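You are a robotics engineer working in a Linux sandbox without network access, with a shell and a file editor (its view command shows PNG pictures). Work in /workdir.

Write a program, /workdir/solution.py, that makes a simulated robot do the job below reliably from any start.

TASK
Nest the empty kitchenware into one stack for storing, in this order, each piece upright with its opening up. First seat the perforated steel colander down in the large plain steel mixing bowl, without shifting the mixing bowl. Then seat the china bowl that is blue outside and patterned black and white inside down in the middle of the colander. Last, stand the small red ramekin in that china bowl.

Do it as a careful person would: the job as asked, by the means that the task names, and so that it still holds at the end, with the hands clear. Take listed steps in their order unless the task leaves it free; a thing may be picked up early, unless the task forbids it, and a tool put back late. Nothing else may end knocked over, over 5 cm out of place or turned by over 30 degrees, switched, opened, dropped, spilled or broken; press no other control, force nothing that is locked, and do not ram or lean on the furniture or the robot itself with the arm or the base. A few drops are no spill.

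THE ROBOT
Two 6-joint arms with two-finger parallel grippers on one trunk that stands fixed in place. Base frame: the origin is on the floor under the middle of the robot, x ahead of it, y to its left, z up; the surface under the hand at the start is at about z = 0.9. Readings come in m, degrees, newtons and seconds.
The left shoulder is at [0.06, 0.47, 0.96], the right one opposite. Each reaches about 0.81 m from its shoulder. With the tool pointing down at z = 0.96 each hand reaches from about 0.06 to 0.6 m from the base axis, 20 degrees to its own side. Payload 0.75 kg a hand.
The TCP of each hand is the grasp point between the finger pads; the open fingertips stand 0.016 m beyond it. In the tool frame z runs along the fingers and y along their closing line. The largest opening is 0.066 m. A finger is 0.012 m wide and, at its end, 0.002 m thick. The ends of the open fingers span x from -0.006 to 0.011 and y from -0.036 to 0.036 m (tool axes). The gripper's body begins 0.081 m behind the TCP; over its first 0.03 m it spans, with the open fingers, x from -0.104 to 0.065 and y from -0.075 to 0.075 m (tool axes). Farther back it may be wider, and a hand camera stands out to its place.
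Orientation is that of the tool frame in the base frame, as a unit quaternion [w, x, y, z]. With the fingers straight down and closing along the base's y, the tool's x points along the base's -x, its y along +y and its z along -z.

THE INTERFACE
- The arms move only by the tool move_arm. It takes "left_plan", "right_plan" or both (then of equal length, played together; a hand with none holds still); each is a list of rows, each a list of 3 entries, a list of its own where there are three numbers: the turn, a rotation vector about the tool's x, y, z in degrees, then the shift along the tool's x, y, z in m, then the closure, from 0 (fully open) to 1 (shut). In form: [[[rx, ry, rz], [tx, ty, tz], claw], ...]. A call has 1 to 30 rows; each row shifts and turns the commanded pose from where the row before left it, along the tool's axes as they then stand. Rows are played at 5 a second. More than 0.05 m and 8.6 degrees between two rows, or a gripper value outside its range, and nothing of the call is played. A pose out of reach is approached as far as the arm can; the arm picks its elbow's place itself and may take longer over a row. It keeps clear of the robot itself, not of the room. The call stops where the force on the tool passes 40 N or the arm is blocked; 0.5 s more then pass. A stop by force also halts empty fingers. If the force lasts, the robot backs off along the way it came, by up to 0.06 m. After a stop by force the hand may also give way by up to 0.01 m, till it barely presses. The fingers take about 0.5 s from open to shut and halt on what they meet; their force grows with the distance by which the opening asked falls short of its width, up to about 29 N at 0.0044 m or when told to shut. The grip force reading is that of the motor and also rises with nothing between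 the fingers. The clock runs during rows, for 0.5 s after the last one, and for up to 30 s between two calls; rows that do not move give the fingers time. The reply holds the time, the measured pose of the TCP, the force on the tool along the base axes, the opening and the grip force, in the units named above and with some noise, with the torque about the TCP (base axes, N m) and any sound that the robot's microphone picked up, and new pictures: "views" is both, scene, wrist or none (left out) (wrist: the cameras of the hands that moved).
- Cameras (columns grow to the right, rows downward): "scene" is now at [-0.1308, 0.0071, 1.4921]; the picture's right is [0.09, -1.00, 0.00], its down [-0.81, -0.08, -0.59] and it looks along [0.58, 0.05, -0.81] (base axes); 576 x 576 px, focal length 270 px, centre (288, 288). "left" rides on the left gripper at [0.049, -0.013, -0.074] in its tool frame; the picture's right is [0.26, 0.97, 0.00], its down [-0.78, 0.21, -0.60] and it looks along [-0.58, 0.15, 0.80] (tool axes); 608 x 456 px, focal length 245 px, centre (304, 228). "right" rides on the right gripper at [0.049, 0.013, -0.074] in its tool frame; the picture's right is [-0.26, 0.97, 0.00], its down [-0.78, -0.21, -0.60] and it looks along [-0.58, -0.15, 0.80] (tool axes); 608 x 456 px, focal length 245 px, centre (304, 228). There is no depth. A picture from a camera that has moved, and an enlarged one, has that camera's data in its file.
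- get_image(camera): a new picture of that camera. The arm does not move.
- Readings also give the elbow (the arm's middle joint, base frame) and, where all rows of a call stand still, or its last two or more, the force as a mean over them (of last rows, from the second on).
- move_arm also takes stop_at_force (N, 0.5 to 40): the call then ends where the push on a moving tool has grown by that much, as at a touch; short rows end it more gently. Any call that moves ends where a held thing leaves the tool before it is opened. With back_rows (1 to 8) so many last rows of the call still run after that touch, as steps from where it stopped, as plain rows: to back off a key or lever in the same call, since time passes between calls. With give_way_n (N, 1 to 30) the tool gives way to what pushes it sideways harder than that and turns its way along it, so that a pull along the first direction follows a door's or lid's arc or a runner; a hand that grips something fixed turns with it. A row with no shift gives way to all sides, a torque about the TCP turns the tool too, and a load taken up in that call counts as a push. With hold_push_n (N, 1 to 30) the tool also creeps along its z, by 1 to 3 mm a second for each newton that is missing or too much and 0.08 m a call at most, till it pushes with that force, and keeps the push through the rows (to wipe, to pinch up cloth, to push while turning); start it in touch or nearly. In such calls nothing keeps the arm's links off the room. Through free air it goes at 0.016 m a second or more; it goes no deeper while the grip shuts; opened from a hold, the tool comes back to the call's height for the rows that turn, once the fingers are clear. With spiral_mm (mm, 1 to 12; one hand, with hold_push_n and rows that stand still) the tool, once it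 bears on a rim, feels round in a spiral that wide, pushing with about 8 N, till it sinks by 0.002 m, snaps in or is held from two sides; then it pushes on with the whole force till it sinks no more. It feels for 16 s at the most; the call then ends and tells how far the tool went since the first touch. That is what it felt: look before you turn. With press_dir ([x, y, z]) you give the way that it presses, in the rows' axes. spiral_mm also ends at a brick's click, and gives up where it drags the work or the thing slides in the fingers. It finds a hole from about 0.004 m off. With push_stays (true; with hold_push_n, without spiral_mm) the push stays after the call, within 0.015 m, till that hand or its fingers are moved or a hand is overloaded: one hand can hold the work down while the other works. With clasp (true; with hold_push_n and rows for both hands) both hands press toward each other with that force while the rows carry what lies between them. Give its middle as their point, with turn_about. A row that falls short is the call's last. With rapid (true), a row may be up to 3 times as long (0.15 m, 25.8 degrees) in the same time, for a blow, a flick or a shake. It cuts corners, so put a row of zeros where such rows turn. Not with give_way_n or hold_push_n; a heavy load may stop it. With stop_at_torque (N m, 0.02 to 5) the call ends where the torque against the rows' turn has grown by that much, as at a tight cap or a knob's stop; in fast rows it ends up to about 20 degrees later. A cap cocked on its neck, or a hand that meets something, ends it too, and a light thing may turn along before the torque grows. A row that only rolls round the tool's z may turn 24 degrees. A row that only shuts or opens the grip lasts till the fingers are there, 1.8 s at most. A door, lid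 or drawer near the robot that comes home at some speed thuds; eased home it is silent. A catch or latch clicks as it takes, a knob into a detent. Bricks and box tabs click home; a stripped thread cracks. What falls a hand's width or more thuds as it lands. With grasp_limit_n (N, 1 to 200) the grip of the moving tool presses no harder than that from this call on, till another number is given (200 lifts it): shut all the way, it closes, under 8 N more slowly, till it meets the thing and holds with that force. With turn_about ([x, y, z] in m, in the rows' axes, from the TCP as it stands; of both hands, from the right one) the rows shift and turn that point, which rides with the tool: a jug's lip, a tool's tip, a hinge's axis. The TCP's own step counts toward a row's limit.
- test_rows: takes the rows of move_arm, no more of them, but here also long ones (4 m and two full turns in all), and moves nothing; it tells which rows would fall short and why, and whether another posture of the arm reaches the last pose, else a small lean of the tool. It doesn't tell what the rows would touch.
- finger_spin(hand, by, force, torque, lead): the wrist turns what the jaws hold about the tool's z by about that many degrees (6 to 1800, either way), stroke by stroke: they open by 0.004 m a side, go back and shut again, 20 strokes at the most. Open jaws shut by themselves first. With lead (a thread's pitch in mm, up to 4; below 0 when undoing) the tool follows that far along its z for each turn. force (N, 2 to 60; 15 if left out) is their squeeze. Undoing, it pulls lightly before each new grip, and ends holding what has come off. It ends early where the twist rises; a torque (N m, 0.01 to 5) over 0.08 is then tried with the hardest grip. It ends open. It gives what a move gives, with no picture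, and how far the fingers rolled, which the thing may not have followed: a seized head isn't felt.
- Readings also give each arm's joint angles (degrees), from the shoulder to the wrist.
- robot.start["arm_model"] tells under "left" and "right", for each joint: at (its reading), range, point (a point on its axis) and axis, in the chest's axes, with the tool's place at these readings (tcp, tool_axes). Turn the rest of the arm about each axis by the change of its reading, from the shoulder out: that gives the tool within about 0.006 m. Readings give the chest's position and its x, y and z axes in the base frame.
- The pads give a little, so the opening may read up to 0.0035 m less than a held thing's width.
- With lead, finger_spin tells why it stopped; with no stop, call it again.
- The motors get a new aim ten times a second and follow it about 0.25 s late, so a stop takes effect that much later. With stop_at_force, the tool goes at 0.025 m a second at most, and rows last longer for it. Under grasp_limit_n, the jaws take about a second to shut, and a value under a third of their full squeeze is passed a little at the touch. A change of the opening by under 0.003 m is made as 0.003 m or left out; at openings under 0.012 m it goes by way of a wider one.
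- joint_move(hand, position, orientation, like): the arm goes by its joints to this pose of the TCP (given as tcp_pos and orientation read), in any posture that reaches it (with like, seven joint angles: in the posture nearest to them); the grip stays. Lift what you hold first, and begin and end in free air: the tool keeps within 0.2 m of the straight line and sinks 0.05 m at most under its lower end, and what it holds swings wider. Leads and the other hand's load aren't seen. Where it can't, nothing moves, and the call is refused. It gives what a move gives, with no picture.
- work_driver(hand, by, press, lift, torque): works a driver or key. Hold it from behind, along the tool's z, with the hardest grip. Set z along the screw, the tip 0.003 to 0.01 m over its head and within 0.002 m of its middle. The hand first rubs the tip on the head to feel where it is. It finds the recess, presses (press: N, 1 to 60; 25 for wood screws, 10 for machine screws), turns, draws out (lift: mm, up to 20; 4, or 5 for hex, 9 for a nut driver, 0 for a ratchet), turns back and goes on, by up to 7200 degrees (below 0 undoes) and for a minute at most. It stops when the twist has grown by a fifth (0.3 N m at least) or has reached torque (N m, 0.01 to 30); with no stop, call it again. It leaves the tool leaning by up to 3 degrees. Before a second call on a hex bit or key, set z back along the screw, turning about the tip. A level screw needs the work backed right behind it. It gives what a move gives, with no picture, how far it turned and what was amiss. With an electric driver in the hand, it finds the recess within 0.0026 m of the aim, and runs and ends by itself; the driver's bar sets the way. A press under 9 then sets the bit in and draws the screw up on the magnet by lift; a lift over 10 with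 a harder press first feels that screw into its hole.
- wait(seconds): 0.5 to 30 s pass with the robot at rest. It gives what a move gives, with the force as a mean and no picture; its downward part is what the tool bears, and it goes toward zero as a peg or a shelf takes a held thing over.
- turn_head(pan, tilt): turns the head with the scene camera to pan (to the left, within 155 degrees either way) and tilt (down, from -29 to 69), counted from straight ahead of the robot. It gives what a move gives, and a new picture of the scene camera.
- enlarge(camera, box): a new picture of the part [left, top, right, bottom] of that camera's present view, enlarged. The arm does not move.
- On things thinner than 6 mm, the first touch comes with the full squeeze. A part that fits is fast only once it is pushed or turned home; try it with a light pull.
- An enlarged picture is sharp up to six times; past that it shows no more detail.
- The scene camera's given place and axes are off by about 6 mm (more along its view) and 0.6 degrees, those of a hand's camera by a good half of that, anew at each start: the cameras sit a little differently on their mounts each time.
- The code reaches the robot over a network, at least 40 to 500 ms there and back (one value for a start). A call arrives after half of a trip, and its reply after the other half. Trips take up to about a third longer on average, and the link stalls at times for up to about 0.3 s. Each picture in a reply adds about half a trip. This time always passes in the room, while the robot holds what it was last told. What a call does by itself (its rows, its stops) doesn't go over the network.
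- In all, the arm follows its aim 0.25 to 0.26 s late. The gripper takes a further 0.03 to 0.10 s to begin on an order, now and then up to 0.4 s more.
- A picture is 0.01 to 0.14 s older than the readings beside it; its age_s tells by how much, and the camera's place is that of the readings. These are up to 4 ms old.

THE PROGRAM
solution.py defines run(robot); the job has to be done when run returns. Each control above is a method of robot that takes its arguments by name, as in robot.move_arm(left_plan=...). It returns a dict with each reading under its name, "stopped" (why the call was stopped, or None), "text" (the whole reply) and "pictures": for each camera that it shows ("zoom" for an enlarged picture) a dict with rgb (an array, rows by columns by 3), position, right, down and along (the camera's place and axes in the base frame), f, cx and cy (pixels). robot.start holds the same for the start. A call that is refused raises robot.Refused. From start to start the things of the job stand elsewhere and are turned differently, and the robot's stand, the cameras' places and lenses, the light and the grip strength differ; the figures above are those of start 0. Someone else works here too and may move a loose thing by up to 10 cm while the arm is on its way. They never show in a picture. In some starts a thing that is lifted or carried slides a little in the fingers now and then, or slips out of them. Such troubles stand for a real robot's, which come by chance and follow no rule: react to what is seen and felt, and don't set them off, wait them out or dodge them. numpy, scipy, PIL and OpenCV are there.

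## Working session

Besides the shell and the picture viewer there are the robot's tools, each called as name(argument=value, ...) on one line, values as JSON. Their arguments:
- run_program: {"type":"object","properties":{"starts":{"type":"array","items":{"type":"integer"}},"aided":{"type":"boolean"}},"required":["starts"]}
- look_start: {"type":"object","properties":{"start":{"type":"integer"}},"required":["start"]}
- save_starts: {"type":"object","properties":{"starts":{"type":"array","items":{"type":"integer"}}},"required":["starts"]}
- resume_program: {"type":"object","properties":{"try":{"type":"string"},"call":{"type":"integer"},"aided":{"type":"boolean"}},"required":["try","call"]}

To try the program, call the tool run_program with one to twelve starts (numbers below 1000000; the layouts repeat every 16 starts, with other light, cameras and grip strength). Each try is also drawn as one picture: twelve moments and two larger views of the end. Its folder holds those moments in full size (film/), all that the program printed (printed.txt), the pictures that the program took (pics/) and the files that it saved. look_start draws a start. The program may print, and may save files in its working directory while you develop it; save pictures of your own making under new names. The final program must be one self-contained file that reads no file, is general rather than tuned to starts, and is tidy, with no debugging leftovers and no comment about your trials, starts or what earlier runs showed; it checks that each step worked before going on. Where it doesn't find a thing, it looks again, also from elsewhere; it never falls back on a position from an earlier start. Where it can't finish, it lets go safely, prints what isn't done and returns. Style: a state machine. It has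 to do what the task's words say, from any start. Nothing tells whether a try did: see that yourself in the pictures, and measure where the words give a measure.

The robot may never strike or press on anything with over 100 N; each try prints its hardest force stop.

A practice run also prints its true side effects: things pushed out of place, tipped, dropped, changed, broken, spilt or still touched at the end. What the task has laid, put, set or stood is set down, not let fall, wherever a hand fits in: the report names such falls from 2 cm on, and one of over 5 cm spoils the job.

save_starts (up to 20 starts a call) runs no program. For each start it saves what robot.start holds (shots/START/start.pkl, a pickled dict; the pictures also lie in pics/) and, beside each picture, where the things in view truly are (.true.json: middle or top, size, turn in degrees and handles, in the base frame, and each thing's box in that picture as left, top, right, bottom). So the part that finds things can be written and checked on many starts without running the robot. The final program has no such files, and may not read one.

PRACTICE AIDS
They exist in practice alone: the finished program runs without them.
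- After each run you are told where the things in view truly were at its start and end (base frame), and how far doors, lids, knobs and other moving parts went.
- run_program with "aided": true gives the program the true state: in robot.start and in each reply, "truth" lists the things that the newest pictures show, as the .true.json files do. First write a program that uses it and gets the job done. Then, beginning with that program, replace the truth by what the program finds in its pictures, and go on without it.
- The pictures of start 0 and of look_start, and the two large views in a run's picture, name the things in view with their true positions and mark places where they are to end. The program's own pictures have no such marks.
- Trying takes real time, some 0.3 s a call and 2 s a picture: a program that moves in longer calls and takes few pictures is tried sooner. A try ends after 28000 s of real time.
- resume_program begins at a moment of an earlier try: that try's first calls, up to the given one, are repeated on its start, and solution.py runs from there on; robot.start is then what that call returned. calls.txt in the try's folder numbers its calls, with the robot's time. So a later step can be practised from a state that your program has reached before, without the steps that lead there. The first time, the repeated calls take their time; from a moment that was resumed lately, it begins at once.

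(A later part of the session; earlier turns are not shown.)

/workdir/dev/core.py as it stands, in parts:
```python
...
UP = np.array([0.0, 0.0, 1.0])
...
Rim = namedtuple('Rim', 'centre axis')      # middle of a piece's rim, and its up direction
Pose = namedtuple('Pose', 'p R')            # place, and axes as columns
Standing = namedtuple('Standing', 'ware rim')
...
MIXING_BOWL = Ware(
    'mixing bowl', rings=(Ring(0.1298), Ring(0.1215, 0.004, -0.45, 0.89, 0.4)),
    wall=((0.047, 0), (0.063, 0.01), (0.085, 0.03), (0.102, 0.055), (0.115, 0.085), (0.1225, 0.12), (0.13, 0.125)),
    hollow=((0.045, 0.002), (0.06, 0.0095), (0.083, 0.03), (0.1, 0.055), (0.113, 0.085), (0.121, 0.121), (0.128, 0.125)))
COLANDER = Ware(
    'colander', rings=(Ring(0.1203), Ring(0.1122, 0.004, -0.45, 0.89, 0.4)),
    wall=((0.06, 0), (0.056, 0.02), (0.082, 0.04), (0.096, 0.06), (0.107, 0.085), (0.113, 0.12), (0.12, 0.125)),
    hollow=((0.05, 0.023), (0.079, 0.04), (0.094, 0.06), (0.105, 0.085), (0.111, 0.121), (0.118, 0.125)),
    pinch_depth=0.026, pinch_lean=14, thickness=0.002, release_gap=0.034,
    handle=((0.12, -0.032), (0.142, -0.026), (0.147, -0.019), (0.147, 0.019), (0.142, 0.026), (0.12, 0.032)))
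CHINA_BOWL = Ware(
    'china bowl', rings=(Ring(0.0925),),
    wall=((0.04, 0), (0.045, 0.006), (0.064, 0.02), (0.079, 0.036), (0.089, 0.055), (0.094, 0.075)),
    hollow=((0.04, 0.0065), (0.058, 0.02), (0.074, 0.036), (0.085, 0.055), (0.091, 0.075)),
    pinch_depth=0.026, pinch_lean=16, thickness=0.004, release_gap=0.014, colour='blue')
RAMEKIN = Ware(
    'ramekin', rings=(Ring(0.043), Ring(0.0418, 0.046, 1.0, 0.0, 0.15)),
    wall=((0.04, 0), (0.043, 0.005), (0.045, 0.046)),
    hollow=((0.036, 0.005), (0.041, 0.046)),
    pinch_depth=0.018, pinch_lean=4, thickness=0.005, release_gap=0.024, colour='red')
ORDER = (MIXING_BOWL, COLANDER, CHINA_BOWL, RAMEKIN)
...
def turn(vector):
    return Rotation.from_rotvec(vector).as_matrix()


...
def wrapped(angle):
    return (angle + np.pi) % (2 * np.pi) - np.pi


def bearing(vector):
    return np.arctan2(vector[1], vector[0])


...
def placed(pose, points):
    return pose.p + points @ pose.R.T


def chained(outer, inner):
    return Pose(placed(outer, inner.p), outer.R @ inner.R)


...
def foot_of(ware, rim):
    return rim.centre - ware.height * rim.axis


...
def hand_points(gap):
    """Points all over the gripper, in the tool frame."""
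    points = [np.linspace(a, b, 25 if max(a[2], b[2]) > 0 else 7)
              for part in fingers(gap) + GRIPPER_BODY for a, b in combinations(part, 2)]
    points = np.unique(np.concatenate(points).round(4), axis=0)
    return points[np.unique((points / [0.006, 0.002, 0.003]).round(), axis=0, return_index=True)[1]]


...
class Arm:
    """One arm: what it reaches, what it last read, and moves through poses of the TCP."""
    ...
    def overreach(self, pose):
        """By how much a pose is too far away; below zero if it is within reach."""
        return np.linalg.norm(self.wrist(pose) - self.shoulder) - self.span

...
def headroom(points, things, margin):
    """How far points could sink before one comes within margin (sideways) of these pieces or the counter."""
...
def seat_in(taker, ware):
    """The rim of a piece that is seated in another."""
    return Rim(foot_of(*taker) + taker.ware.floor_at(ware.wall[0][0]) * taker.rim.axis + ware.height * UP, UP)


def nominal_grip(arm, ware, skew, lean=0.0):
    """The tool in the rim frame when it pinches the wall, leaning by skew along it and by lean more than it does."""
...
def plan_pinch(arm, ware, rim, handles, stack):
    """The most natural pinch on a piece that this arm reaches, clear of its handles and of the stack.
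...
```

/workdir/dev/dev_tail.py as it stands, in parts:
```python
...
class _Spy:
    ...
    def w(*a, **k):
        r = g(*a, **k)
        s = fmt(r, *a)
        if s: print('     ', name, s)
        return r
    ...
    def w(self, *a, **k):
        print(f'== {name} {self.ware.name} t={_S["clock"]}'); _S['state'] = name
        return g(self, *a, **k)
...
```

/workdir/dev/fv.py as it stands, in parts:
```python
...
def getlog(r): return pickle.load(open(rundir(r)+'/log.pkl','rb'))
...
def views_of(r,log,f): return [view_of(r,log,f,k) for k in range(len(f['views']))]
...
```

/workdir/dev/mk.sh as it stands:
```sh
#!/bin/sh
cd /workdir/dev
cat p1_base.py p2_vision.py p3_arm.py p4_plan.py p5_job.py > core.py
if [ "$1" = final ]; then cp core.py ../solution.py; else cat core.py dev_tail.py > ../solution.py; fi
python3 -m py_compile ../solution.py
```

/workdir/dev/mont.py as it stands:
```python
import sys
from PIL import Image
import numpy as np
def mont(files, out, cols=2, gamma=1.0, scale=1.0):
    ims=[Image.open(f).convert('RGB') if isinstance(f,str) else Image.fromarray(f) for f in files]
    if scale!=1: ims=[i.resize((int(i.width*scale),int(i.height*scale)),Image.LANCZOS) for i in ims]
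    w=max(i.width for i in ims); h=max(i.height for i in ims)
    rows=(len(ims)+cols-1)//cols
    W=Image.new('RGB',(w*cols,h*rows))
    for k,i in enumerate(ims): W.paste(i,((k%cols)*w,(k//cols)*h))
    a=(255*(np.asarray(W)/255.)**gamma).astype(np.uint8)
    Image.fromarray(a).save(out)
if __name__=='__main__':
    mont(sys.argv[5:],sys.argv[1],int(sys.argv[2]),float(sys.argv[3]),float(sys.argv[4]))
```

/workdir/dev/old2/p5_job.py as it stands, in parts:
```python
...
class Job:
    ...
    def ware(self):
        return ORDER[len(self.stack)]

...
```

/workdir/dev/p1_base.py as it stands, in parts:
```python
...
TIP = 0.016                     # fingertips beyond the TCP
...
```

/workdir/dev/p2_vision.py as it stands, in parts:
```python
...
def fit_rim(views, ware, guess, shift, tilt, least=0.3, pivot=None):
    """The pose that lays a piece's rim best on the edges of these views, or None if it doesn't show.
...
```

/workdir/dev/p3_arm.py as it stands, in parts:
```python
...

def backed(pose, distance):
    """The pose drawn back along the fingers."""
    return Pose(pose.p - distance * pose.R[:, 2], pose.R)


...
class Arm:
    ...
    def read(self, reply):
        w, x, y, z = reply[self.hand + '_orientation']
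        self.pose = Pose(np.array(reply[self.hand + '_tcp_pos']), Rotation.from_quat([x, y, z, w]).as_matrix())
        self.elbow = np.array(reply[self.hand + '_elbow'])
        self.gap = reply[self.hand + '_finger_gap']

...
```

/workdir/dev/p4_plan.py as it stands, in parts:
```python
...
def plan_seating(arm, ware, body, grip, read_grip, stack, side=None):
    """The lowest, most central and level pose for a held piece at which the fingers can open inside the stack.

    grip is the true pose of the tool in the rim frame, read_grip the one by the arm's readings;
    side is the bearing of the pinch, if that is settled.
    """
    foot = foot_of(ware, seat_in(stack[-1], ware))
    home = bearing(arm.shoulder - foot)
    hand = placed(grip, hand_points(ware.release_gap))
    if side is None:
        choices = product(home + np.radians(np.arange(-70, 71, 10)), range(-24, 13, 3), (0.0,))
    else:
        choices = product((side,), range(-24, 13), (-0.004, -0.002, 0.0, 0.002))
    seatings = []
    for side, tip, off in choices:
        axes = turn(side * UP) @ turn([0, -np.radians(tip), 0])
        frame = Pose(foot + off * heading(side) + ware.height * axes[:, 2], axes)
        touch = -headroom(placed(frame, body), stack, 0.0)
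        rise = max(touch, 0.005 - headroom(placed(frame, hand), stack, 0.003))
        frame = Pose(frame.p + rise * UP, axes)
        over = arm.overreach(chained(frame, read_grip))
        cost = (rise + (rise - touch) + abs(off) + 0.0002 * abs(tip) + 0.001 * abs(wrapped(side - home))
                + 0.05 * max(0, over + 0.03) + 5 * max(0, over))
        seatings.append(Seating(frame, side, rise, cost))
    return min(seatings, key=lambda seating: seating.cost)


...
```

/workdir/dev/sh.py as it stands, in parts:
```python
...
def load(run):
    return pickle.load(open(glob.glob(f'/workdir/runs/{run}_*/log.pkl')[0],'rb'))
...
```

```bash
cd /workdir/dev; cat dev_tail.py; echo -----; cat t8.py; echo -----; cat summ.py; echo ----; cat rel.py; echo ----; cat fv.py; echo; cat t14.py
```

```text
# ======== development wrapper (not part of the final program) ========
import pickle as _pk, time as _time, traceback as _tb, sys as _sys
np.set_printoptions(precision=1, suppress=True, linewidth=200)
_NAMES = {'mixing bowl': 'steel mixing bowl', 'colander': 'colander', 'china bowl': 'serving bowl', 'ramekin': 'ramekin'}
_S = dict(truth={}, log=[], fits=[], clock=0, n=0, job=None, pic=None, score=0, mix=None)

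class _Spy:
    def __init__(s, robot):
        s._r = robot; s.start = robot.start; s.Refused = robot.Refused
        s._note('start', {}, robot.start)
    def _note(s, name, kw, r):
        if r.get('pictures'):
            _S['pic'] = _S['n']
            _S['truth'].update({t['name']: dict(t, n=_S['n']) for t in r.get('truth') or []})
        _S['clock'] = r.get('clock', _S['clock'])
        d = {k: v for k, v in r.items() if k != 'pictures'}
        d.update(call=name, kw=kw, n=_S['n'], cams={c: {k: v for k, v in p.items() if k != 'rgb'} for c, p in (r.get('pictures') or {}).items()})
        _S['log'].append(d)
    def __getattr__(s, name):
        def f(**kw):
            r = getattr(s._r, name)(**kw)
            _S['n'] += 1
            s._note(name, kw, r)
            if name == 'move_arm':
                h = 'left' if 'left_plan' in kw else 'right'
                arm = [a for a in _S['job'].arms if a.hand == h][0]
                snd = [l for l in r['text'].split('\n') if 'sound' in l.lower() or 'thud' in l.lower()]
                print(f"   #{_S['n']} {h[0]} t={r['clock']} p={np.array(r[h+'_tcp_pos'])*1000} lag={(np.array(r[h+'_tcp_pos'])-arm.aim.p)*1000} F={np.linalg.norm(r[h+'_force']):.0f} gap={r[h+'_finger_gap']*1000:.1f} over={arm.overreach(arm.aim)*1000:.0f}", r['stopped'] or '', *snd)
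            return r
        return f

def _true(ware):
    return _S['truth'].get(_NAMES[ware.name])

_view = Camera.view
def _v(self, picture):
    v = _view(self, picture); v.n = _S['pic']; v.cam = self.name
    return v
Camera.view = _v
_judged = judged
def judged(ware, rim, score):
    _S['score'] = score; _S['rim'] = rim
    return _judged(ware, rim, score)
_fit_rim = fit_rim
def fit_rim(views, ware, guess, shift, tilt, **kw):
    f = _fit_rim(views, ware, guess, shift, tilt, **kw)
    t = _true(ware); rim = _S['rim']
    mid = rim.centre - ware.height / 2 * rim.axis
    err = f"err={(mid - t['centre']) * 1000} true={np.array(t['centre'])*1000} tilt {t['tilt']}{'' if t['n'] >= views[0].n else ' OLD'}" if t else f'at {mid*1000}'
    print(f"   #{views[0].n} fit {ware.name[:3]} {''.join(v.cam[0] for v in views)} s={_S['score']:.2f}{'' if f else ' FAIL'} move={(rim.centre - guess.centre) * 1000} axis={np.degrees(rim.axis[:2])} {err}")
    _S['fits'].append(dict(n=views[0].n, ware=ware.name, guess=tuple(guess), shift=shift, tilt=tilt, kw=kw, rim=tuple(rim), ok=bool(f), support=_S['score'], truth=t, state=_S.get('state'),
        views=[dict(n=v.n, cam=v.cam, eye=v.eye, axes=v.axes, free=np.packbits(v.free > .5)) for v in views]))
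    return f

def _wrap(name, fmt):
    g = globals()[name]
    def w(*a, **k):
        r = g(*a, **k)
        s = fmt(r, *a)
        if s: print('     ', name, s)
        return r
    globals()[name] = w
def _g(g): return f"[r {g.p[0]*1000:.0f} d {-(g.p+TIP*g.R[:,2])[2]*1000:.0f} {np.degrees(np.arcsin(-g.R[:2,2])).round()}]"
_wrap('find_handles', lambda r, *a: f'{np.degrees(r[0]):.0f} {r[1]:.2f}')
_wrap('looks_like_steel', lambda r, *a: '' if r else 'NO')
_wrap('colour_match', lambda r, *a: f'{r[0]:.2f}' if len(r) == 1 else '')
_wrap('plan_pinch', lambda r, *a: f'{r.arm.hand} {np.degrees(bearing(r.outward)):.0f} {_g(r.astride)} gap {r.gap} cost {r.cost*1000:.1f}' if r else '')
def _seat(r, arm, ware, body, grip, rg, stack, side=None):
    if grip is rg: return
    seat = foot_of(ware, seat_in(stack[-1], ware)); goal = foot_of(ware, rim_of(r.frame))
    now = foot_of(ware, rim_of(chained(arm.pose, inverse(rg))))
    return f'side {np.degrees(wrapped(r.side - bearing(arm.shoulder - seat))):.0f} tip {np.degrees(np.arcsin(r.frame.R[2,0])):.0f} foot {(goal - seat)*1000} now {(now - goal)*1000} grip {_g(grip)} read {_g(rg)}'
_wrap('plan_seating', _seat)

def _state(name):
    g = getattr(Job, name)
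    def w(self, *a, **k):
        print(f'== {name} {self.ware.name} t={_S["clock"]}'); _S['state'] = name
        return g(self, *a, **k)
    setattr(Job, name, w)
for _n in 'survey locate sight_stack approach close_in grasp lift carry lower stand_off release inspect give_up recover put_back finish'.split():
    if hasattr(Job, _n): _state(_n)

def run(robot):
    spy = _Spy(robot)
    out = _sys.stdout
    with open('dev.txt', 'w') as fh:
        _sys.stdout = fh
        try:
            _S['job'] = Job(spy)
            _S['job'].run()
            for w in ORDER:
                t = _true(w)
                if t: print(' END', w.name, t['centre'], 'tilt', t['tilt'], t['foot_top_z'])
        except Exception:
            print(_tb.format_exc()); print(_tb.format_exc()[-600:], file=out)
        finally:
            _sys.stdout = out
            _pk.dump(dict(log=_S['log'], fits=_S['fits']), open('log.pkl', 'wb'))
    print(''.join(l for l in open('dev.txt') if l[0] not in ' =')[-900:])
-----
from tools import *
import time, types
from core import *
W={'colander':COLANDER,'steel mixing bowl':MIXING_BOWL,'serving bowl':CHINA_BOWL,'ramekin':RAMEKIN}
np.set_printoptions(precision=1)
print(len(hand_points(.014)))
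for i in range(16):
    s=pickle.load(open(f'/workdir/shots/{i}/start.pkl','rb'))
    T={W[t['name']]:t for t in json.load(open(f'/workdir/shots/{i}/pics/000_scene.true.json'))['things'] if t['name'] in W}
    rob=types.SimpleNamespace(start=s); arms=[Arm(rob,h) for h in('left','right')]
    rim={w:Rim(np.array(T[w]['centre'])+[0,0,w.height/2],UP) for w in ORDER}
    stack=[Standing(MIXING_BOWL,rim[MIXING_BOWL])]; out=[]; t0=time.time()
    for k in (1,2,3):
        w=ORDER[k]; others=[Standing(o,rim[o]) for o in ORDER[k+1:]]
        ps=[p for p in (plan_pinch(a,w,rim[w],np.radians(T[w]['yaw']) if k==1 else None,stack) for a in arms) if p]
        p=min(ps,key=lambda p:p.cost); g=p.grip; arm=p.arm
        st=plan_seating(arm,w,p.body,g,g,stack); st=plan_seating(arm,w,p.body,g,g,stack,st.side)
        seat=seat_in(stack[-1],w); d=foot_of(w,rim_of(st.frame))-foot_of(w,seat)
        fr=chained(passing_over(arm,w,g,seat.centre,st.side,top_of(stack)),inverse(g))
        arm.pose=chained(rim_frame(rim[w],p.outward),p.astride); f0=chained(rise_over(arm,w,g,stack)[-1],inverse(g))
        out.append(f"{arm.hand[0]} off {np.degrees(wrapped(bearing(p.outward)-bearing(arm.shoulder-rim[w].centre))):3.0f} lean {np.degrees(np.arcsin(-p.astride.R[0,2])):2.0f} skew {np.degrees(np.arcsin(-p.grip.R[1,2])):3.0f} side {np.degrees(wrapped(st.side-bearing(arm.shoulder-seat.centre))):3.0f} tip {np.degrees(np.arcsin(st.frame.R[2,0])):2.0f} dr {d@heading(st.side)*1000:2.0f} dz {d[2]*1000:2.0f} top {degrees_between(f0.R[:,2],UP):2.0f}/{degrees_between(fr.R[:,2],UP):2.0f}")
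        stack.append(Standing(w,seat))
    print(f'{i:2d}',' | '.join(out),round(time.time()-t0,1))
    if 0:
        for a in arms: l=a.lookout(stack[1].rim.centre); print('    ',a.hand,l.p*1000,a.wrist(l)*1000,round(a.overreach(l),3),l.R[:,2],l.R[:,0])
-----
"""summ.py RUN...: one line for each aided try"""
import sys, glob, pickle, re, numpy as np
N=['steel mixing bowl','colander','serving bowl','ramekin']
for a in sys.argv[1:]:
    for d in sorted(glob.glob(f'/workdir/runs/{int(a):03d}_start*'),key=lambda s:int(s.split('start')[1])):
        st=int(d.split('start')[1])
        try: L=pickle.load(open(d+'/log.pkl','rb'))['log']
        except Exception as e: print(st,'no log'); continue
        T={}; hist=[]; F=0; drops=[]; rel=None; shifts=[]; m0=None
        for x in L:
            if x['cams']:
                for t in x.get('truth') or []: T[t['name']]=t
            if m0 is None and N[0] in T: m0=np.array(T[N[0]]['centre'])
            if x['call']=='move_arm':
                h='left' if 'left_plan' in x['kw'] else 'right'; F=max(F,np.linalg.norm(x[h+'_force']))
            hist.append({k:(np.array(v['centre']),v['tilt']) for k,v in T.items() if k in N})
        txt=open(d+'/dev.txt').read().split('\n'); n=0; out=[]; pend=None
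        for l in txt:
            m=re.match(r'   #(\d+)',l)
            if m:
                n=int(m.group(1))
                if pend and pend[2] and 'fit' in l:
                    k=pend[0]; a_,b_=hist[pend[1]][k],hist[n][k]
                    out.append(f"{k[:3]} drop {(a_[0][2]-b_[0][2])*1000:.0f} t{a_[1]}>{b_[1]} m{np.linalg.norm((hist[n][N[0]][0]-m0)[:2])*1000:.0f}"); pend=None
            if l.startswith('== release'):
                pend=[{'col':N[1],'chi':N[2],'ram':N[3]}[l.split()[2][:3]],n,False]
            if l.startswith('== inspect') and pend: pend[2]=True
        e=hist[-1]
        off=' '.join(f"{np.linalg.norm((e[N[k]][0]-e[N[k-1]][0])[:2])*1000:.0f}/{e[N[k]][0][2]*1000:.0f}/{e[N[k]][1]}" for k in(1,2,3))
        clock=[x['clock'] for x in L if 'clock' in x][-1]
        print(f"{st}({st%16}) t={clock:.0f} F={F:.0f} | {' | '.join(out)} || {off}")
        for l in txt:
            if l and l[0] not in ' =' and l!='All pieces are nested.': print('      ',l[:200])
----
"""true poses round each release"""
import sys, glob, pickle, re, numpy as np
np.set_printoptions(precision=0,suppress=True)
N={'col':'colander','chi':'serving bowl','ram':'ramekin'}; M='steel mixing bowl'
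for a in sys.argv[2:]:
  for d in sorted(glob.glob(f'/workdir/runs/{int(a):03d}_start*'),key=lambda s:int(s.split('start')[1])):
    L=pickle.load(open(d+'/log.pkl','rb'))['log']; txt=open(d+'/dev.txt').read().split('\n')
    for i,l in enumerate(txt):
        if l.startswith('== release') and l.split()[2][:3] in sys.argv[1]:
            k=N[l.split()[2][:3]]; ns=[]
            for m in txt[i+1:]:
                if m.startswith('== inspect') or m.startswith('== recover'): break
                g=re.match(r'   #(\d+) [lr] t=',m)
                if g: ns.append(int(g.group(1)))
            h='left' if 'left_plan' in L[ns[0]]['kw'] else 'right'
            n0=max(n for n in range(ns[0]) if L[n]['call']=='move_arm')
            def T(n,k):
                t=[t for t in L[n].get('truth') or [] if t['name']==k]; return t[0] if t else None
            p0=np.array(L[n0][h+'_tcp_pos']); c0=np.array(T(n0,k)['centre']); m0=np.array(T(n0,M)['centre']) if T(n0,M) else np.zeros(3)
            u=p0-c0; u[2]=0; u/=np.linalg.norm(u); s=f"{d[-9:]:>9} {k[:3]} t{T(n0,k)['tilt']:2d}"
            for n in ns[:-1]:
                t,m=T(n,k),T(n,M); dp=np.array(L[n][h+'_tcp_pos'])-p0
                s+=f" | h{dp@u*1e3:3.0f},{dp[2]*1e3:3.0f}"
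                if t: dc=np.array(t['centre'])-c0; s+=f" p{dc@u*1e3:3.0f},{dc[2]*1e3:3.0f} t{t['tilt']:2d}"
                if m: s+=f" m{(np.array(m['centre'])-m0)@u*1e3:3.0f} t{m['tilt']}"
            print(s)
----
"""fv.py RUN_START cols scale n1 n2 ...: overlays of the fits made at these calls"""
from tools import *
import glob, core
from core import *
WN={w.name:w for w in ORDER}
def rundir(r):
    a,b=r.split('_'); return f'/workdir/runs/{int(a):03d}_start{b}'
def getlog(r): return pickle.load(open(rundir(r)+'/log.pkl','rb'))
def picfile(r,log,n):
    d=log['log'][n]; cam=list(d['cams'])[0]
    k=sum(len(x['cams']) for x in log['log'][1:n])
    files=sorted(f for f in glob.glob(rundir(r)+'/pics/*.png') if '/000_' not in f)
    assert files[k].endswith(cam+'.png'),(files[k],cam)
    return files[k],cam
def view_of(r,log,f,k=0):
    d=f['views'][k]
    fn,cam=picfile(r,log,d['n'])
    pic=dict(log['log'][d['n']]['cams'][cam]); pic['rgb']=np.asarray(Image.open(fn).convert('RGB'))
    v=View(pic); v.axes=d['axes']; v.eye=d['eye']
    v.free=np.unpackbits(d['free'])[:v.free.size].reshape(v.free.shape).astype(np.float32)
    return v
def views_of(r,log,f): return [view_of(r,log,f,k) for k in range(len(f['views']))]
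def over(v,w,rim,s=1,col=(0,255,0),im=None):
    if im is None:
        im=(255*(v.rgb/255)**.6).astype(np.uint8).copy()
        e=cv2.morphologyEx(v.free,cv2.MORPH_GRADIENT,np.ones((2,2)))>0; im[e]=(255,0,255)
        im=cv2.resize(im,None,fx=s,fy=s,interpolation=cv2.INTER_CUBIC)
    o=Outline.of_rims(v,w,rim.centre[None],rim.axis[None],120)
    draw(im,o.pixels[0][o.seen[0]]+.5,col,s); return im
if __name__=='__main__':
    ims=[]; s=float(sys.argv[2])
    for a in sys.argv[3:]:
        r,ns=a.split(':'); log=getlog(r)
        for n in ns.split(','):
            fs=[f for f in log['fits'] if f['n']==int(n)]
            for k in range(len(fs[0]['views'])):
                v=view_of(r,log,fs[0],k); im=None
                for f,col in zip(fs,[(0,255,0),(255,255,0),(0,255,255),(255,0,0)]*3): im=over(v,WN[f['ware']],Rim(*f['rim']),s,col,im)
                ims.append(im)
    mont(ims,'/workdir/pics/a.png',int(sys.argv[1]))

from fv import *
np.set_printoptions(precision=2,suppress=True)
def shares(view,ware,centres,axis):
    toward = unit(np.cross(axis, np.cross(view.eye - centres, axis)))[:, None]
    angles = np.linspace(-1.1, 1.1, 9)[:, None]
    near = np.cos(angles) * toward + np.sin(angles) * np.cross(axis, toward)
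    outside = np.concatenate([centres[:, None] + ware.radius_at(ware.height - depth) * near - depth * axis for depth in (0.012, 0.022)],1)
    inside = np.concatenate([centres[:, None] - part * ware.radius * near for part in (0.6, 0.8)],1)
    return view.share_of(ware.colour,outside)[0], view.share_of('white',inside)[0], np.median(sample(view.rgb,view.pixel(outside))[0],0), np.median(sample(view.rgb,view.pixel(inside))[0],0)
rows=[]
for d in sorted(glob.glob('/workdir/runs/00[67]_start*')):
    r=f"{int(d.split('/')[-1][:3])}_{d.split('start')[1]}"; log=getlog(r); seen=set()
    for f in log['fits']:
        if f['state'] in('locate','survey') and f['shift']==.016:
            w=WN[f['ware']]; rim=Rim(*f['rim']); good=np.linalg.norm(rim.centre-w.height/2*UP-f['truth']['centre'])<.04
            if (w.name,good) in seen: continue
            seen.add((w.name,good))
            v=view_of(r,log,f)
            if w.colour: x=shares(v,w,rim.centre[None],rim.axis); x=f'{x[0]:.2f} {x[1]:.2f} {x[2].round()} {x[3].round()}'
            else:
                ins=rim.centre+np.concatenate([k*w.radius*spokes(UP,round_angles(24)) for k in(.3,.5,.7)])
                x=f'h {find_handles(v,COLANDER,rim)[1]:.2f} {np.median(sample(v.rgb,v.pixel(ins)),0).round()}'
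            rows.append(f"{w.name[:3]} {'true ' if good else 'FALSE'} {r:5} s={f['support']:.2f} tilt {degrees_between(rim.axis,UP):.1f} {x}")
print('\n'.join(sorted(rows)))
```

```bash
cd /workdir/dev; ./mk.sh; time python3 t8.py 2>&1 | tail -60; ls ../runs | tail -30; ls ../shots
```

```text
1629
 0 l off   0 lean 14 skew  -0 side   0 tip  5 dr  0 dz  9 top  0/ 0 | r off   0 lean 16 skew  -0 side   0 tip  8 dr  0 dz  6 top  0/ 8 | r off -10 lean  4 skew  18 side -40 tip  0 dr  0 dz  1 top  1/19 2.1
 1 l off   0 lean 14 skew  -0 side   0 tip  5 dr  0 dz  9 top  0/11 | r off -25 lean 16 skew  -0 side   0 tip  8 dr  0 dz  6 top  0/ 0 | r off   0 lean  4 skew  -0 side   0 tip  0 dr  0 dz  0 top  1/ 0 2.0
 2 l off   0 lean 14 skew  -0 side   0 tip  5 dr  0 dz  9 top  0/ 3 | r off   0 lean 15 skew  18 side -20 tip  9 dr  0 dz  9 top  0/10 | r off -25 lean 29 skew  18 side -40 tip -7 dr -4 dz 13 top 18/26 2.0
 3 l off   0 lean 14 skew  -0 side   0 tip  5 dr  0 dz  9 top  0/15 | r off -15 lean 16 skew  -0 side   0 tip  8 dr  0 dz  6 top  0/ 0 | r off   0 lean  4 skew  -0 side   0 tip  0 dr  0 dz  0 top  1/ 0 2.1
 4 l off -15 lean 14 skew  -0 side   0 tip  5 dr  0 dz  9 top  0/ 0 | r off   0 lean 16 skew  -0 side   0 tip  8 dr  0 dz  6 top  0/ 7 | r off -40 lean  4 skew  18 side -40 tip  0 dr  0 dz  1 top  1/18 2.2
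 5 l off   0 lean 14 skew  -0 side   0 tip  5 dr  0 dz  9 top  0/ 4 | r off   0 lean 16 skew  -0 side   0 tip  8 dr  0 dz  6 top  0/ 0 | r off   0 lean  4 skew  -0 side   0 tip  0 dr  0 dz  0 top  1/18 2.1
 6 l off   0 lean 14 skew  -0 side   0 tip -6 dr  0 dz 18 top  0/18 | r off   0 lean 16 skew  -0 side   0 tip  8 dr  0 dz  6 top  0/ 0 | r off -10 lean 13 skew   9 side   0 tip  0 dr  0 dz  0 top  1/ 0 2.0
 7 l off   0 lean 14 skew  -0 side   0 tip -6 dr  0 dz 18 top  0/21 | r off   0 lean 16 skew  -0 side   0 tip  8 dr  0 dz  6 top  0/ 0 | r off   0 lean 10 skew  -0 side   0 tip  0 dr  0 dz  0 top 25/ 0 2.0
 8 l off   0 lean 14 skew  -0 side   0 tip  5 dr  0 dz  9 top  0/11 | r off   0 lean 16 skew  -0 side   0 tip  8 dr  0 dz  6 top  0/ 0 | r off -15 lean 10 skew   9 side   0 tip  0 dr  0 dz  0 top  1/ 9 2.0
 9 l off   0 lean 14 skew  -0 side   0 tip  5 dr  0 dz  9 top  0/ 4 | r off -20 lean 16 skew  -0 side   0 tip  8 dr  0 dz  6 top  0/ 0 | r off   0 lean 19 skew  -0 side   0 tip  0 dr  0 dz  0 top  9/18 2.0
10 l off   0 lean 14 skew  -0 side   0 tip  5 dr  0 dz  9 top  0/13 | r off -25 lean 16 skew  -0 side   0 tip  8 dr  0 dz  6 top  0/ 0 | r off -15 lean 13 skew   9 side   0 tip  0 dr  0 dz  0 top  1/ 0 2.0
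11 l off   0 lean 14 skew  -0 side   0 tip  5 dr  0 dz  9 top  0/ 4 | r off   0 lean 16 skew  -0 side   0 tip  8 dr  0 dz  6 top  0/ 0 | r off -15 lean  4 skew   9 side -10 tip  0 dr  0 dz  0 top  1/16 2.1
12 l off   0 lean 14 skew  -0 side   0 tip  5 dr  0 dz  9 top  0/ 9 | r off   0 lean 16 skew  -0 side   0 tip  8 dr  0 dz  6 top  0/ 6 | r off -25 lean 15 skew  18 side -40 tip  0 dr  0 dz  1 top  4/17 2.1
13 l off   0 lean 14 skew  -0 side   0 tip  5 dr  0 dz  9 top  0/ 4 | r off   0 lean 16 skew  -0 side   0 tip  8 dr  0 dz  6 top  0/ 0 | r off   0 lean  4 skew  -0 side   0 tip  0 dr  0 dz  0 top  1/18 2.1
14 l off   0 lean 14 skew  -0 side   0 tip  5 dr  0 dz  9 top  0/14 | r off   0 lean 15 skew  18 side -20 tip 10 dr  0 dz  8 top  0/ 9 | r off -40 lean  7 skew  18 side -30 tip -5 dr -4 dz  7 top  1/25 2.1
15 l off   0 lean 14 skew  -0 side   0 tip  5 dr  0 dz  9 top  0/11 | r off -30 lean 16 skew  -0 side   0 tip  8 dr  0 dz  6 top  0/ 0 | r off   0 lean  4 skew  -0 side   0 tip  0 dr  0 dz  0 top  0/ 9 2.1
002_start0
003_start14
004_start7
005_start0
005_start2
006_start0
006_start2
006_start7
007_start1
007_start10
007_start11
007_start12
007_start13
007_start15
007_start3
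007_start4
007_start5
007_start6
007_start8
007_start9
0
1
10
11
12
13
14
15
16
17
18
19
2
3
4
5
6
7
8
9
real	0m33.461s
user	0m33.513s
sys	0m0.068s
```

```bash
cd /workdir/dev; cat > t16.py <<'E'
from tools import *
import time, types
from core import *
W={'colander':COLANDER,'steel mixing bowl':MIXING_BOWL,'serving bowl':CHINA_BOWL,'ramekin':RAMEKIN}
np.set_printoptions(precision=1,suppress=True,linewidth=200)
for i in range(16):
    T={W[t['name']]:t for t in json.load(open(f'/workdir/shots/{i}/pics/000_scene.true.json'))['things'] if t['name'] in W}
    print(i,[(np.array(T[w]['centre'][:2])*1000).round() for w in ORDER],T[COLANDER]['yaw'])
for i in (6,7,3):
    s=pickle.load(open(f'/workdir/shots/{i}/start.pkl','rb'))
    T={W[t['name']]:t for t in json.load(open(f'/workdir/shots/{i}/pics/000_scene.true.json'))['things'] if t['name'] in W}
    rob=types.SimpleNamespace(start=s); arms=[Arm(rob,h) for h in('left','right')]
    rim={w:Rim(np.array(T[w]['centre'])+[0,0,w.height/2],UP) for w in ORDER}
    stack=[Standing(MIXING_BOWL,rim[MIXING_BOWL])]; w=COLANDER; arm=arms[0]
    p=plan_pinch(arm,w,rim[w],np.radians(T[w]['yaw']),stack)
    foot = foot_of(w, seat_in(stack[-1], w)); home=bearing(arm.shoulder-foot)
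    print(i,'handles rel',np.degrees(wrapped(np.radians(T[w]['yaw'])-bearing(p.outward))))
    for skew in (0,18):
      g=nominal_grip(arm,w,skew); hand = placed(g, hand_points(w.release_gap))
      for so in (0,20,-20):
        out=[]
        for tip in range(-9,10,3):
            side=home+np.radians(so)
            axes = turn(side * UP) @ turn([0, -np.radians(tip), 0])
            frame = Pose(foot + w.height * axes[:, 2], axes)
            touch = -headroom(placed(frame, p.body), stack, 0.0)
            rise = max(touch, 0.005 - headroom(placed(frame, hand), stack, 0.003))
            over = arm.overreach(chained(Pose(frame.p+rise*UP,axes), g))
            out.append(f'{tip}: {touch*1e3:.0f}/{rise*1e3:.0f}/{over*1e3:.0f}')
        print('  ',skew,so,'  '.join(out))
E
python3 t16.py
```

```text
0 [array([400.,  50.]), array([410., 330.]), array([ 400., -253.]), array([ 607., -244.])] -90.0
1 [array([330., -93.]), array([410., 230.]), array([ 335., -440.]), array([ 558., -306.])] -90.0
2 [array([450.,  50.]), array([460., 330.]), array([ 371., -272.]), array([ 709., -175.])] -90.0
3 [array([390., -89.]), array([410., 230.]), array([ 337., -354.]), array([ 607., -339.])] -90.0
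4 [array([370.,  62.]), array([424., 349.]), array([ 340., -226.]), array([ 579., -126.])] 7.0
5 [array([400.,   0.]), array([410., 280.]), array([ 326., -280.]), array([ 603., -296.])] -90.0
6 [array([ 400., -100.]), array([410., 180.]), array([ 368., -430.]), array([ 668., -308.])] -90.0
7 [array([ 398., -125.]), array([460., 230.]), array([ 365., -418.]), array([ 634., -264.])] -90.0
8 [array([400., -50.]), array([410., 230.]), array([ 390., -369.]), array([ 644., -270.])] -90.0
9 [array([400.,   0.]), array([410., 280.]), array([ 331., -352.]), array([ 652., -199.])] -90.0
10 [array([378., -82.]), array([410., 230.]), array([ 326., -382.]), array([ 643., -227.])] -90.0
11 [array([400.,   0.]), array([410., 280.]), array([ 362., -327.]), array([ 614., -273.])] -90.0
12 [array([450.,   0.]), array([460., 280.]), array([ 448., -295.]), array([ 696., -283.])] -90.0
13 [array([400.,   0.]), array([410., 280.]), array([ 379., -328.]), array([ 568., -256.])] -90.0
14 [array([500.,   0.]), array([510., 280.]), array([ 444., -284.]), array([ 647., -232.])] -90.0
15 [array([400., -50.]), array([410., 230.]), array([ 298., -351.]), array([ 528., -313.])] -90.0
6 handles rel 129.66027714351983
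   0 0 -9: 38/38/-59  -6: 18/18/-51  -3: 3/32/-25  0: 0/26/-11  3: 3/17/3  6: 18/18/22  9: 38/38/50
   0 20 -9: 38/38/-44  -6: 18/18/-37  -3: 3/32/-13  0: 0/26/0  3: 3/17/13  6: 18/18/30  9: 38/38/56
   0 -20 -9: 38/38/-44  -6: 18/18/-37  -3: 3/32/-13  0: 0/26/0  3: 3/17/13  6: 18/18/30  9: 38/38/56
   18 0 -9: 38/38/-57  -6: 18/18/-49  -3: 3/33/-24  0: 0/26/-9  3: 3/17/4  6: 18/18/22  9: 38/38/49
   18 20 -9: 38/38/-68  -6: 18/18/-61  -3: 3/33/-37  0: 0/26/-23  3: 3/17/-11  6: 18/18/6  9: 38/38/33
   18 -20 -9: 38/38/-16  -6: 18/18/-10  -3: 3/33/12  0: 0/26/25  3: 3/17/37  6: 18/18/52  9: 38/38/77
7 handles rel 120.95322305800141
   0 0 -9: 38/38/-41  -6: 18/18/-33  -3: 3/32/-8  0: 0/26/7  3: 3/17/21  6: 18/18/40  9: 38/38/67
   0 20 -9: 38/38/-26  -6: 18/18/-19  -3: 3/32/5  0: 0/26/18  3: 3/17/31  6: 18/18/48  9: 38/38/74
   0 -20 -9: 38/38/-26  -6: 18/18/-19  -3: 3/32/5  0: 0/26/18  3: 3/17/31  6: 18/18/48  9: 38/38/74
   18 0 -9: 38/38/-39  -6: 18/18/-31  -3: 3/33/-6  0: 0/26/8  3: 3/17/22  6: 18/18/40  9: 38/38/66
   18 20 -9: 38/38/-50  -6: 18/18/-43  -3: 3/33/-19  0: 0/26/-5  3: 3/17/7  6: 18/18/24  9: 38/38/51
   18 -20 -9: 38/38/2  -6: 18/18/8  -3: 3/33/30  0: 0/26/43  3: 3/17/55  6: 18/18/70  9: 38/38/95
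3 handles rel 124.4448313939675
   0 0 -9: 38/38/-72  -6: 18/18/-64  -3: 3/32/-38  0: 0/26/-23  3: 3/17/-9  6: 18/18/9  9: 38/38/37
   0 20 -9: 38/38/-56  -6: 18/18/-50  -3: 3/32/-26  0: 0/26/-12  3: 3/17/0  6: 18/18/17  9: 38/38/44
   0 -20 -9: 38/38/-56  -6: 18/18/-50  -3: 3/32/-26  0: 0/26/-12  3: 3/17/0  6: 18/18/17  9: 38/38/44
   18 0 -9: 38/38/-69  -6: 18/18/-61  -3: 3/33/-36  0: 0/26/-22  3: 3/17/-9  6: 18/18/9  9: 38/38/36
   18 20 -9: 38/38/-81  -6: 18/18/-74  -3: 3/33/-50  0: 0/26/-36  3: 3/17/-23  6: 18/18/-6  9: 38/38/20
   18 -20 -9: 38/38/-29  -6: 18/18/-22  -3: 3/33/-0  0: 0/26/12  3: 3/17/24  6: 18/18/40  9: 38/38/64
```

```bash
cd /workdir/dev; python3 - <<'E'
import re
s=open('p4_plan.py').read()
s=s.replace("""    hand = placed(grip, hand_points(ware.release_gap))
    if side is None:
        choices = product(home + np.radians(np.arange(-70, 71, 10)), range(-24, 13, 3), (0.0,))
""","""    hand = placed(grip, opening_points(ware.release_gap))
    if side is None:
        choices = product(home + np.radians(np.arange(-70, 71, 10)), (*range(-24, 0, 3), *range(0, 13)), (0.0,))
""")
open('p4_plan.py','w').write(s)
s=open('p3_arm.py').read()
s=s.replace('''def backed(pose, distance):''','''def opening_points(gap):
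    """The same, with the way that the fingertips take as they open to this gap."""
    passed = np.concatenate([hand_points(part * gap) for part in (0.25, 0.5, 0.75)])
    return np.concatenate([hand_points(gap), passed[passed[:, 2] > TIP - 0.005]])


def backed(pose, distance):''')
open('p3_arm.py','w').write(s)
E
./mk.sh; python3 t8.py
```

```text
1629
 0 l off   0 lean 14 skew  -0 side   0 tip  5 dr  0 dz  9 top  0/ 0 | r off   0 lean 16 skew  -0 side   0 tip  8 dr  0 dz  6 top  0/ 8 | r off -10 lean  4 skew  18 side -40 tip  0 dr  0 dz  1 top  1/19 3.5
 1 l off   0 lean 14 skew  -0 side   0 tip  5 dr  0 dz  9 top  0/11 | r off -25 lean 16 skew  -0 side   0 tip  8 dr  0 dz  6 top  0/ 0 | r off   0 lean  4 skew  -0 side   0 tip  0 dr  0 dz  0 top  1/ 0 3.4
 2 l off   0 lean 14 skew  -0 side   0 tip  5 dr  0 dz  9 top  0/ 3 | r off   0 lean 15 skew  18 side -20 tip  9 dr  0 dz  9 top  0/10 | r off -25 lean 29 skew  18 side -40 tip -7 dr -4 dz 13 top 18/26 3.4
 3 l off   0 lean 14 skew  -0 side   0 tip  5 dr  0 dz  9 top  0/15 | r off -15 lean 16 skew  -0 side   0 tip  8 dr  0 dz  6 top  0/ 0 | r off   0 lean  4 skew  -0 side   0 tip  0 dr  0 dz  0 top  1/ 0 3.3
 4 l off -15 lean 14 skew  -0 side   0 tip  5 dr  0 dz  9 top  0/ 0 | r off   0 lean 16 skew  -0 side   0 tip  8 dr  0 dz  6 top  0/ 7 | r off -40 lean  4 skew  18 side -40 tip  0 dr  0 dz  1 top  1/18 3.4
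 5 l off   0 lean 14 skew  -0 side   0 tip  5 dr  0 dz  9 top  0/ 4 | r off   0 lean 16 skew  -0 side   0 tip  8 dr  0 dz  6 top  0/ 0 | r off   0 lean  4 skew  -0 side   0 tip  0 dr  0 dz  0 top  1/18 3.3
 6 l off   0 lean 12 skew -27 side  30 tip  5 dr  0 dz  9 top  0/12 | r off   0 lean 16 skew  -0 side   0 tip  8 dr  0 dz  6 top  0/ 0 | r off -10 lean 13 skew   9 side   0 tip  0 dr  0 dz  0 top  1/ 0 3.3
 7 l off   0 lean 12 skew -27 side  30 tip  5 dr  0 dz  9 top  0/15 | r off   0 lean 16 skew  -0 side   0 tip  8 dr  0 dz  6 top  0/ 0 | r off   0 lean 10 skew  -0 side   0 tip  0 dr  0 dz  0 top 25/ 0 3.2
 8 l off   0 lean 14 skew  -0 side   0 tip  5 dr  0 dz  9 top  0/11 | r off   0 lean 16 skew  -0 side   0 tip  8 dr  0 dz  6 top  0/ 0 | r off -15 lean 10 skew   9 side   0 tip  0 dr  0 dz  0 top  1/ 9 3.4
 9 l off   0 lean 14 skew  -0 side   0 tip  5 dr  0 dz  9 top  0/ 4 | r off -20 lean 16 skew  -0 side   0 tip  8 dr  0 dz  6 top  0/ 0 | r off   0 lean 19 skew  -0 side   0 tip  0 dr  0 dz  0 top  9/18 3.4
10 l off   0 lean 14 skew  -0 side   0 tip  5 dr  0 dz  9 top  0/13 | r off -25 lean 16 skew  -0 side   0 tip  8 dr  0 dz  6 top  0/ 0 | r off -15 lean 13 skew   9 side   0 tip  0 dr  0 dz  0 top  1/ 0 3.3
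11 l off   0 lean 14 skew  -0 side   0 tip  5 dr  0 dz  9 top  0/ 4 | r off   0 lean 16 skew  -0 side   0 tip  8 dr  0 dz  6 top  0/ 0 | r off -15 lean  4 skew   9 side -10 tip  0 dr  0 dz  0 top  1/16 3.3
12 l off   0 lean 14 skew  -0 side   0 tip  5 dr  0 dz  9 top  0/ 9 | r off   0 lean 16 skew  -0 side   0 tip  8 dr  0 dz  6 top  0/ 6 | r off -25 lean 15 skew  18 side -40 tip  0 dr  0 dz  1 top  4/17 3.4
13 l off   0 lean 14 skew  -0 side   0 tip  5 dr  0 dz  9 top  0/ 4 | r off   0 lean 16 skew  -0 side   0 tip  8 dr  0 dz  6 top  0/ 0 | r off   0 lean  4 skew  -0 side   0 tip  0 dr  0 dz  0 top  1/18 3.3
14 l off   0 lean 14 skew  -0 side   0 tip  5 dr  0 dz  9 top  0/14 | r off   0 lean 15 skew  18 side -20 tip 10 dr  0 dz  8 top  0/ 9 | r off -40 lean  7 skew  18 side -30 tip -5 dr -4 dz  7 top  1/25 3.3
15 l off   0 lean 14 skew  -0 side   0 tip  5 dr  0 dz  9 top  0/11 | r off -30 lean 16 skew  -0 side   0 tip  8 dr  0 dz  6 top  0/ 0 | r off   0 lean  4 skew  -0 side   0 tip  0 dr  0 dz  0 top  0/ 9 3.3
```

```bash
cd /workdir/dev; cat t15.py; cat > t17.py <<'E'
from fv import *
np.set_printoptions(precision=1,suppress=True,linewidth=200)
# refit all ramekin fits in the lower state, with the present model
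for d in sorted(glob.glob('/workdir/runs/007_start*')):
    r=f"{int(d.split('/')[-1][:3])}_{d.split('start')[1]}"; log=getlog(r); out=[]
    for f in log['fits']:
        if f['ware']=='ramekin' and f['state'] in('lower','inspect') and f['truth'] and f['truth']['n']>=f['views'][0]['n']:
            w=RAMEKIN; vs=views_of(r,log,f)
            rim=fit_rim(vs,w,Rim(*f['guess']),f['shift'],f['tilt'])
            old=Rim(*f['rim']); e0=np.linalg.norm(old.centre-w.height/2*old.axis-f['truth']['centre'])*1000
            e=np.linalg.norm(rim.centre-w.height/2*rim.axis-f['truth']['centre'])*1000 if rim else -1
            out.append(f"{e0:.0f}>{e:.0f}")
    print(r,' '.join(out))
E
python3 t17.py
```

```text
from fv import *
import dataclasses
# where is the ramekin's foot edge?
rs=np.arange(.039,.0465,.0005); ds=np.arange(.038,.0485,.0005); acc=np.zeros((len(rs),len(ds))); n=0
for r in('7_1','7_3','7_4','7_5','7_9','7_11','7_13'):
    log=getlog(r)
    for f in [f for f in log['fits'] if f['ware']=='ramekin' and f['state']=='lower'][:3]:
        rim=Rim(*f['rim'])
        for v in views_of(r,log,f):
            rad=spokes(rim.axis,round_angles(120)); ok=dot(rad,unit(v.eye-rim.centre))>.15
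            P=np.array([rim.centre+a*rad[ok]-d*rim.axis for a in rs for d in ds])
            o=Outline(v,P,np.cross(rim.axis,rad[ok])[None])
            if o.seen.mean()>.4: acc+=(o.hits(1.2)/np.maximum(o.seen.sum(1),1)).reshape(acc.shape); n+=1
acc/=n; print(n); np.set_printoptions(precision=2,linewidth=200); print(ds*1000)
for a,row in zip(rs,acc): print(f'{a*1000:.1f}',(row*100).astype(int))
7_1 2>3 3>3 3>3 3>3 3>3 3>3 3>3 3>3
7_10 2>2 3>2 2>2 2>3 1>1 2>2 1>1 2>2
7_11 10>8 9>9 9>8 9>9 9>8 7>7
7_12 46>6 47>-1 47>-1 47>-1 48>48 8>8
7_13 6>7 7>7 7>7 7>7 7>8 7>7 8>8
7_15 
7_3 8>8 7>7 7>7 7>7 7>7 7>8 7>7
7_4 12>12 12>12 12>12 11>11 12>12 12>12
7_5 7>8 6>-1 5>5 7>7 6>6 8>8
7_6 11>6 10>-1 8>-1 8>8 8>8 7>7 5>5
7_8 7>7 9>9 8>9 10>10 9>9 9>8 9>9
7_9 13>12 10>10 12>12 11>11 11>11 13>13 11>11
```

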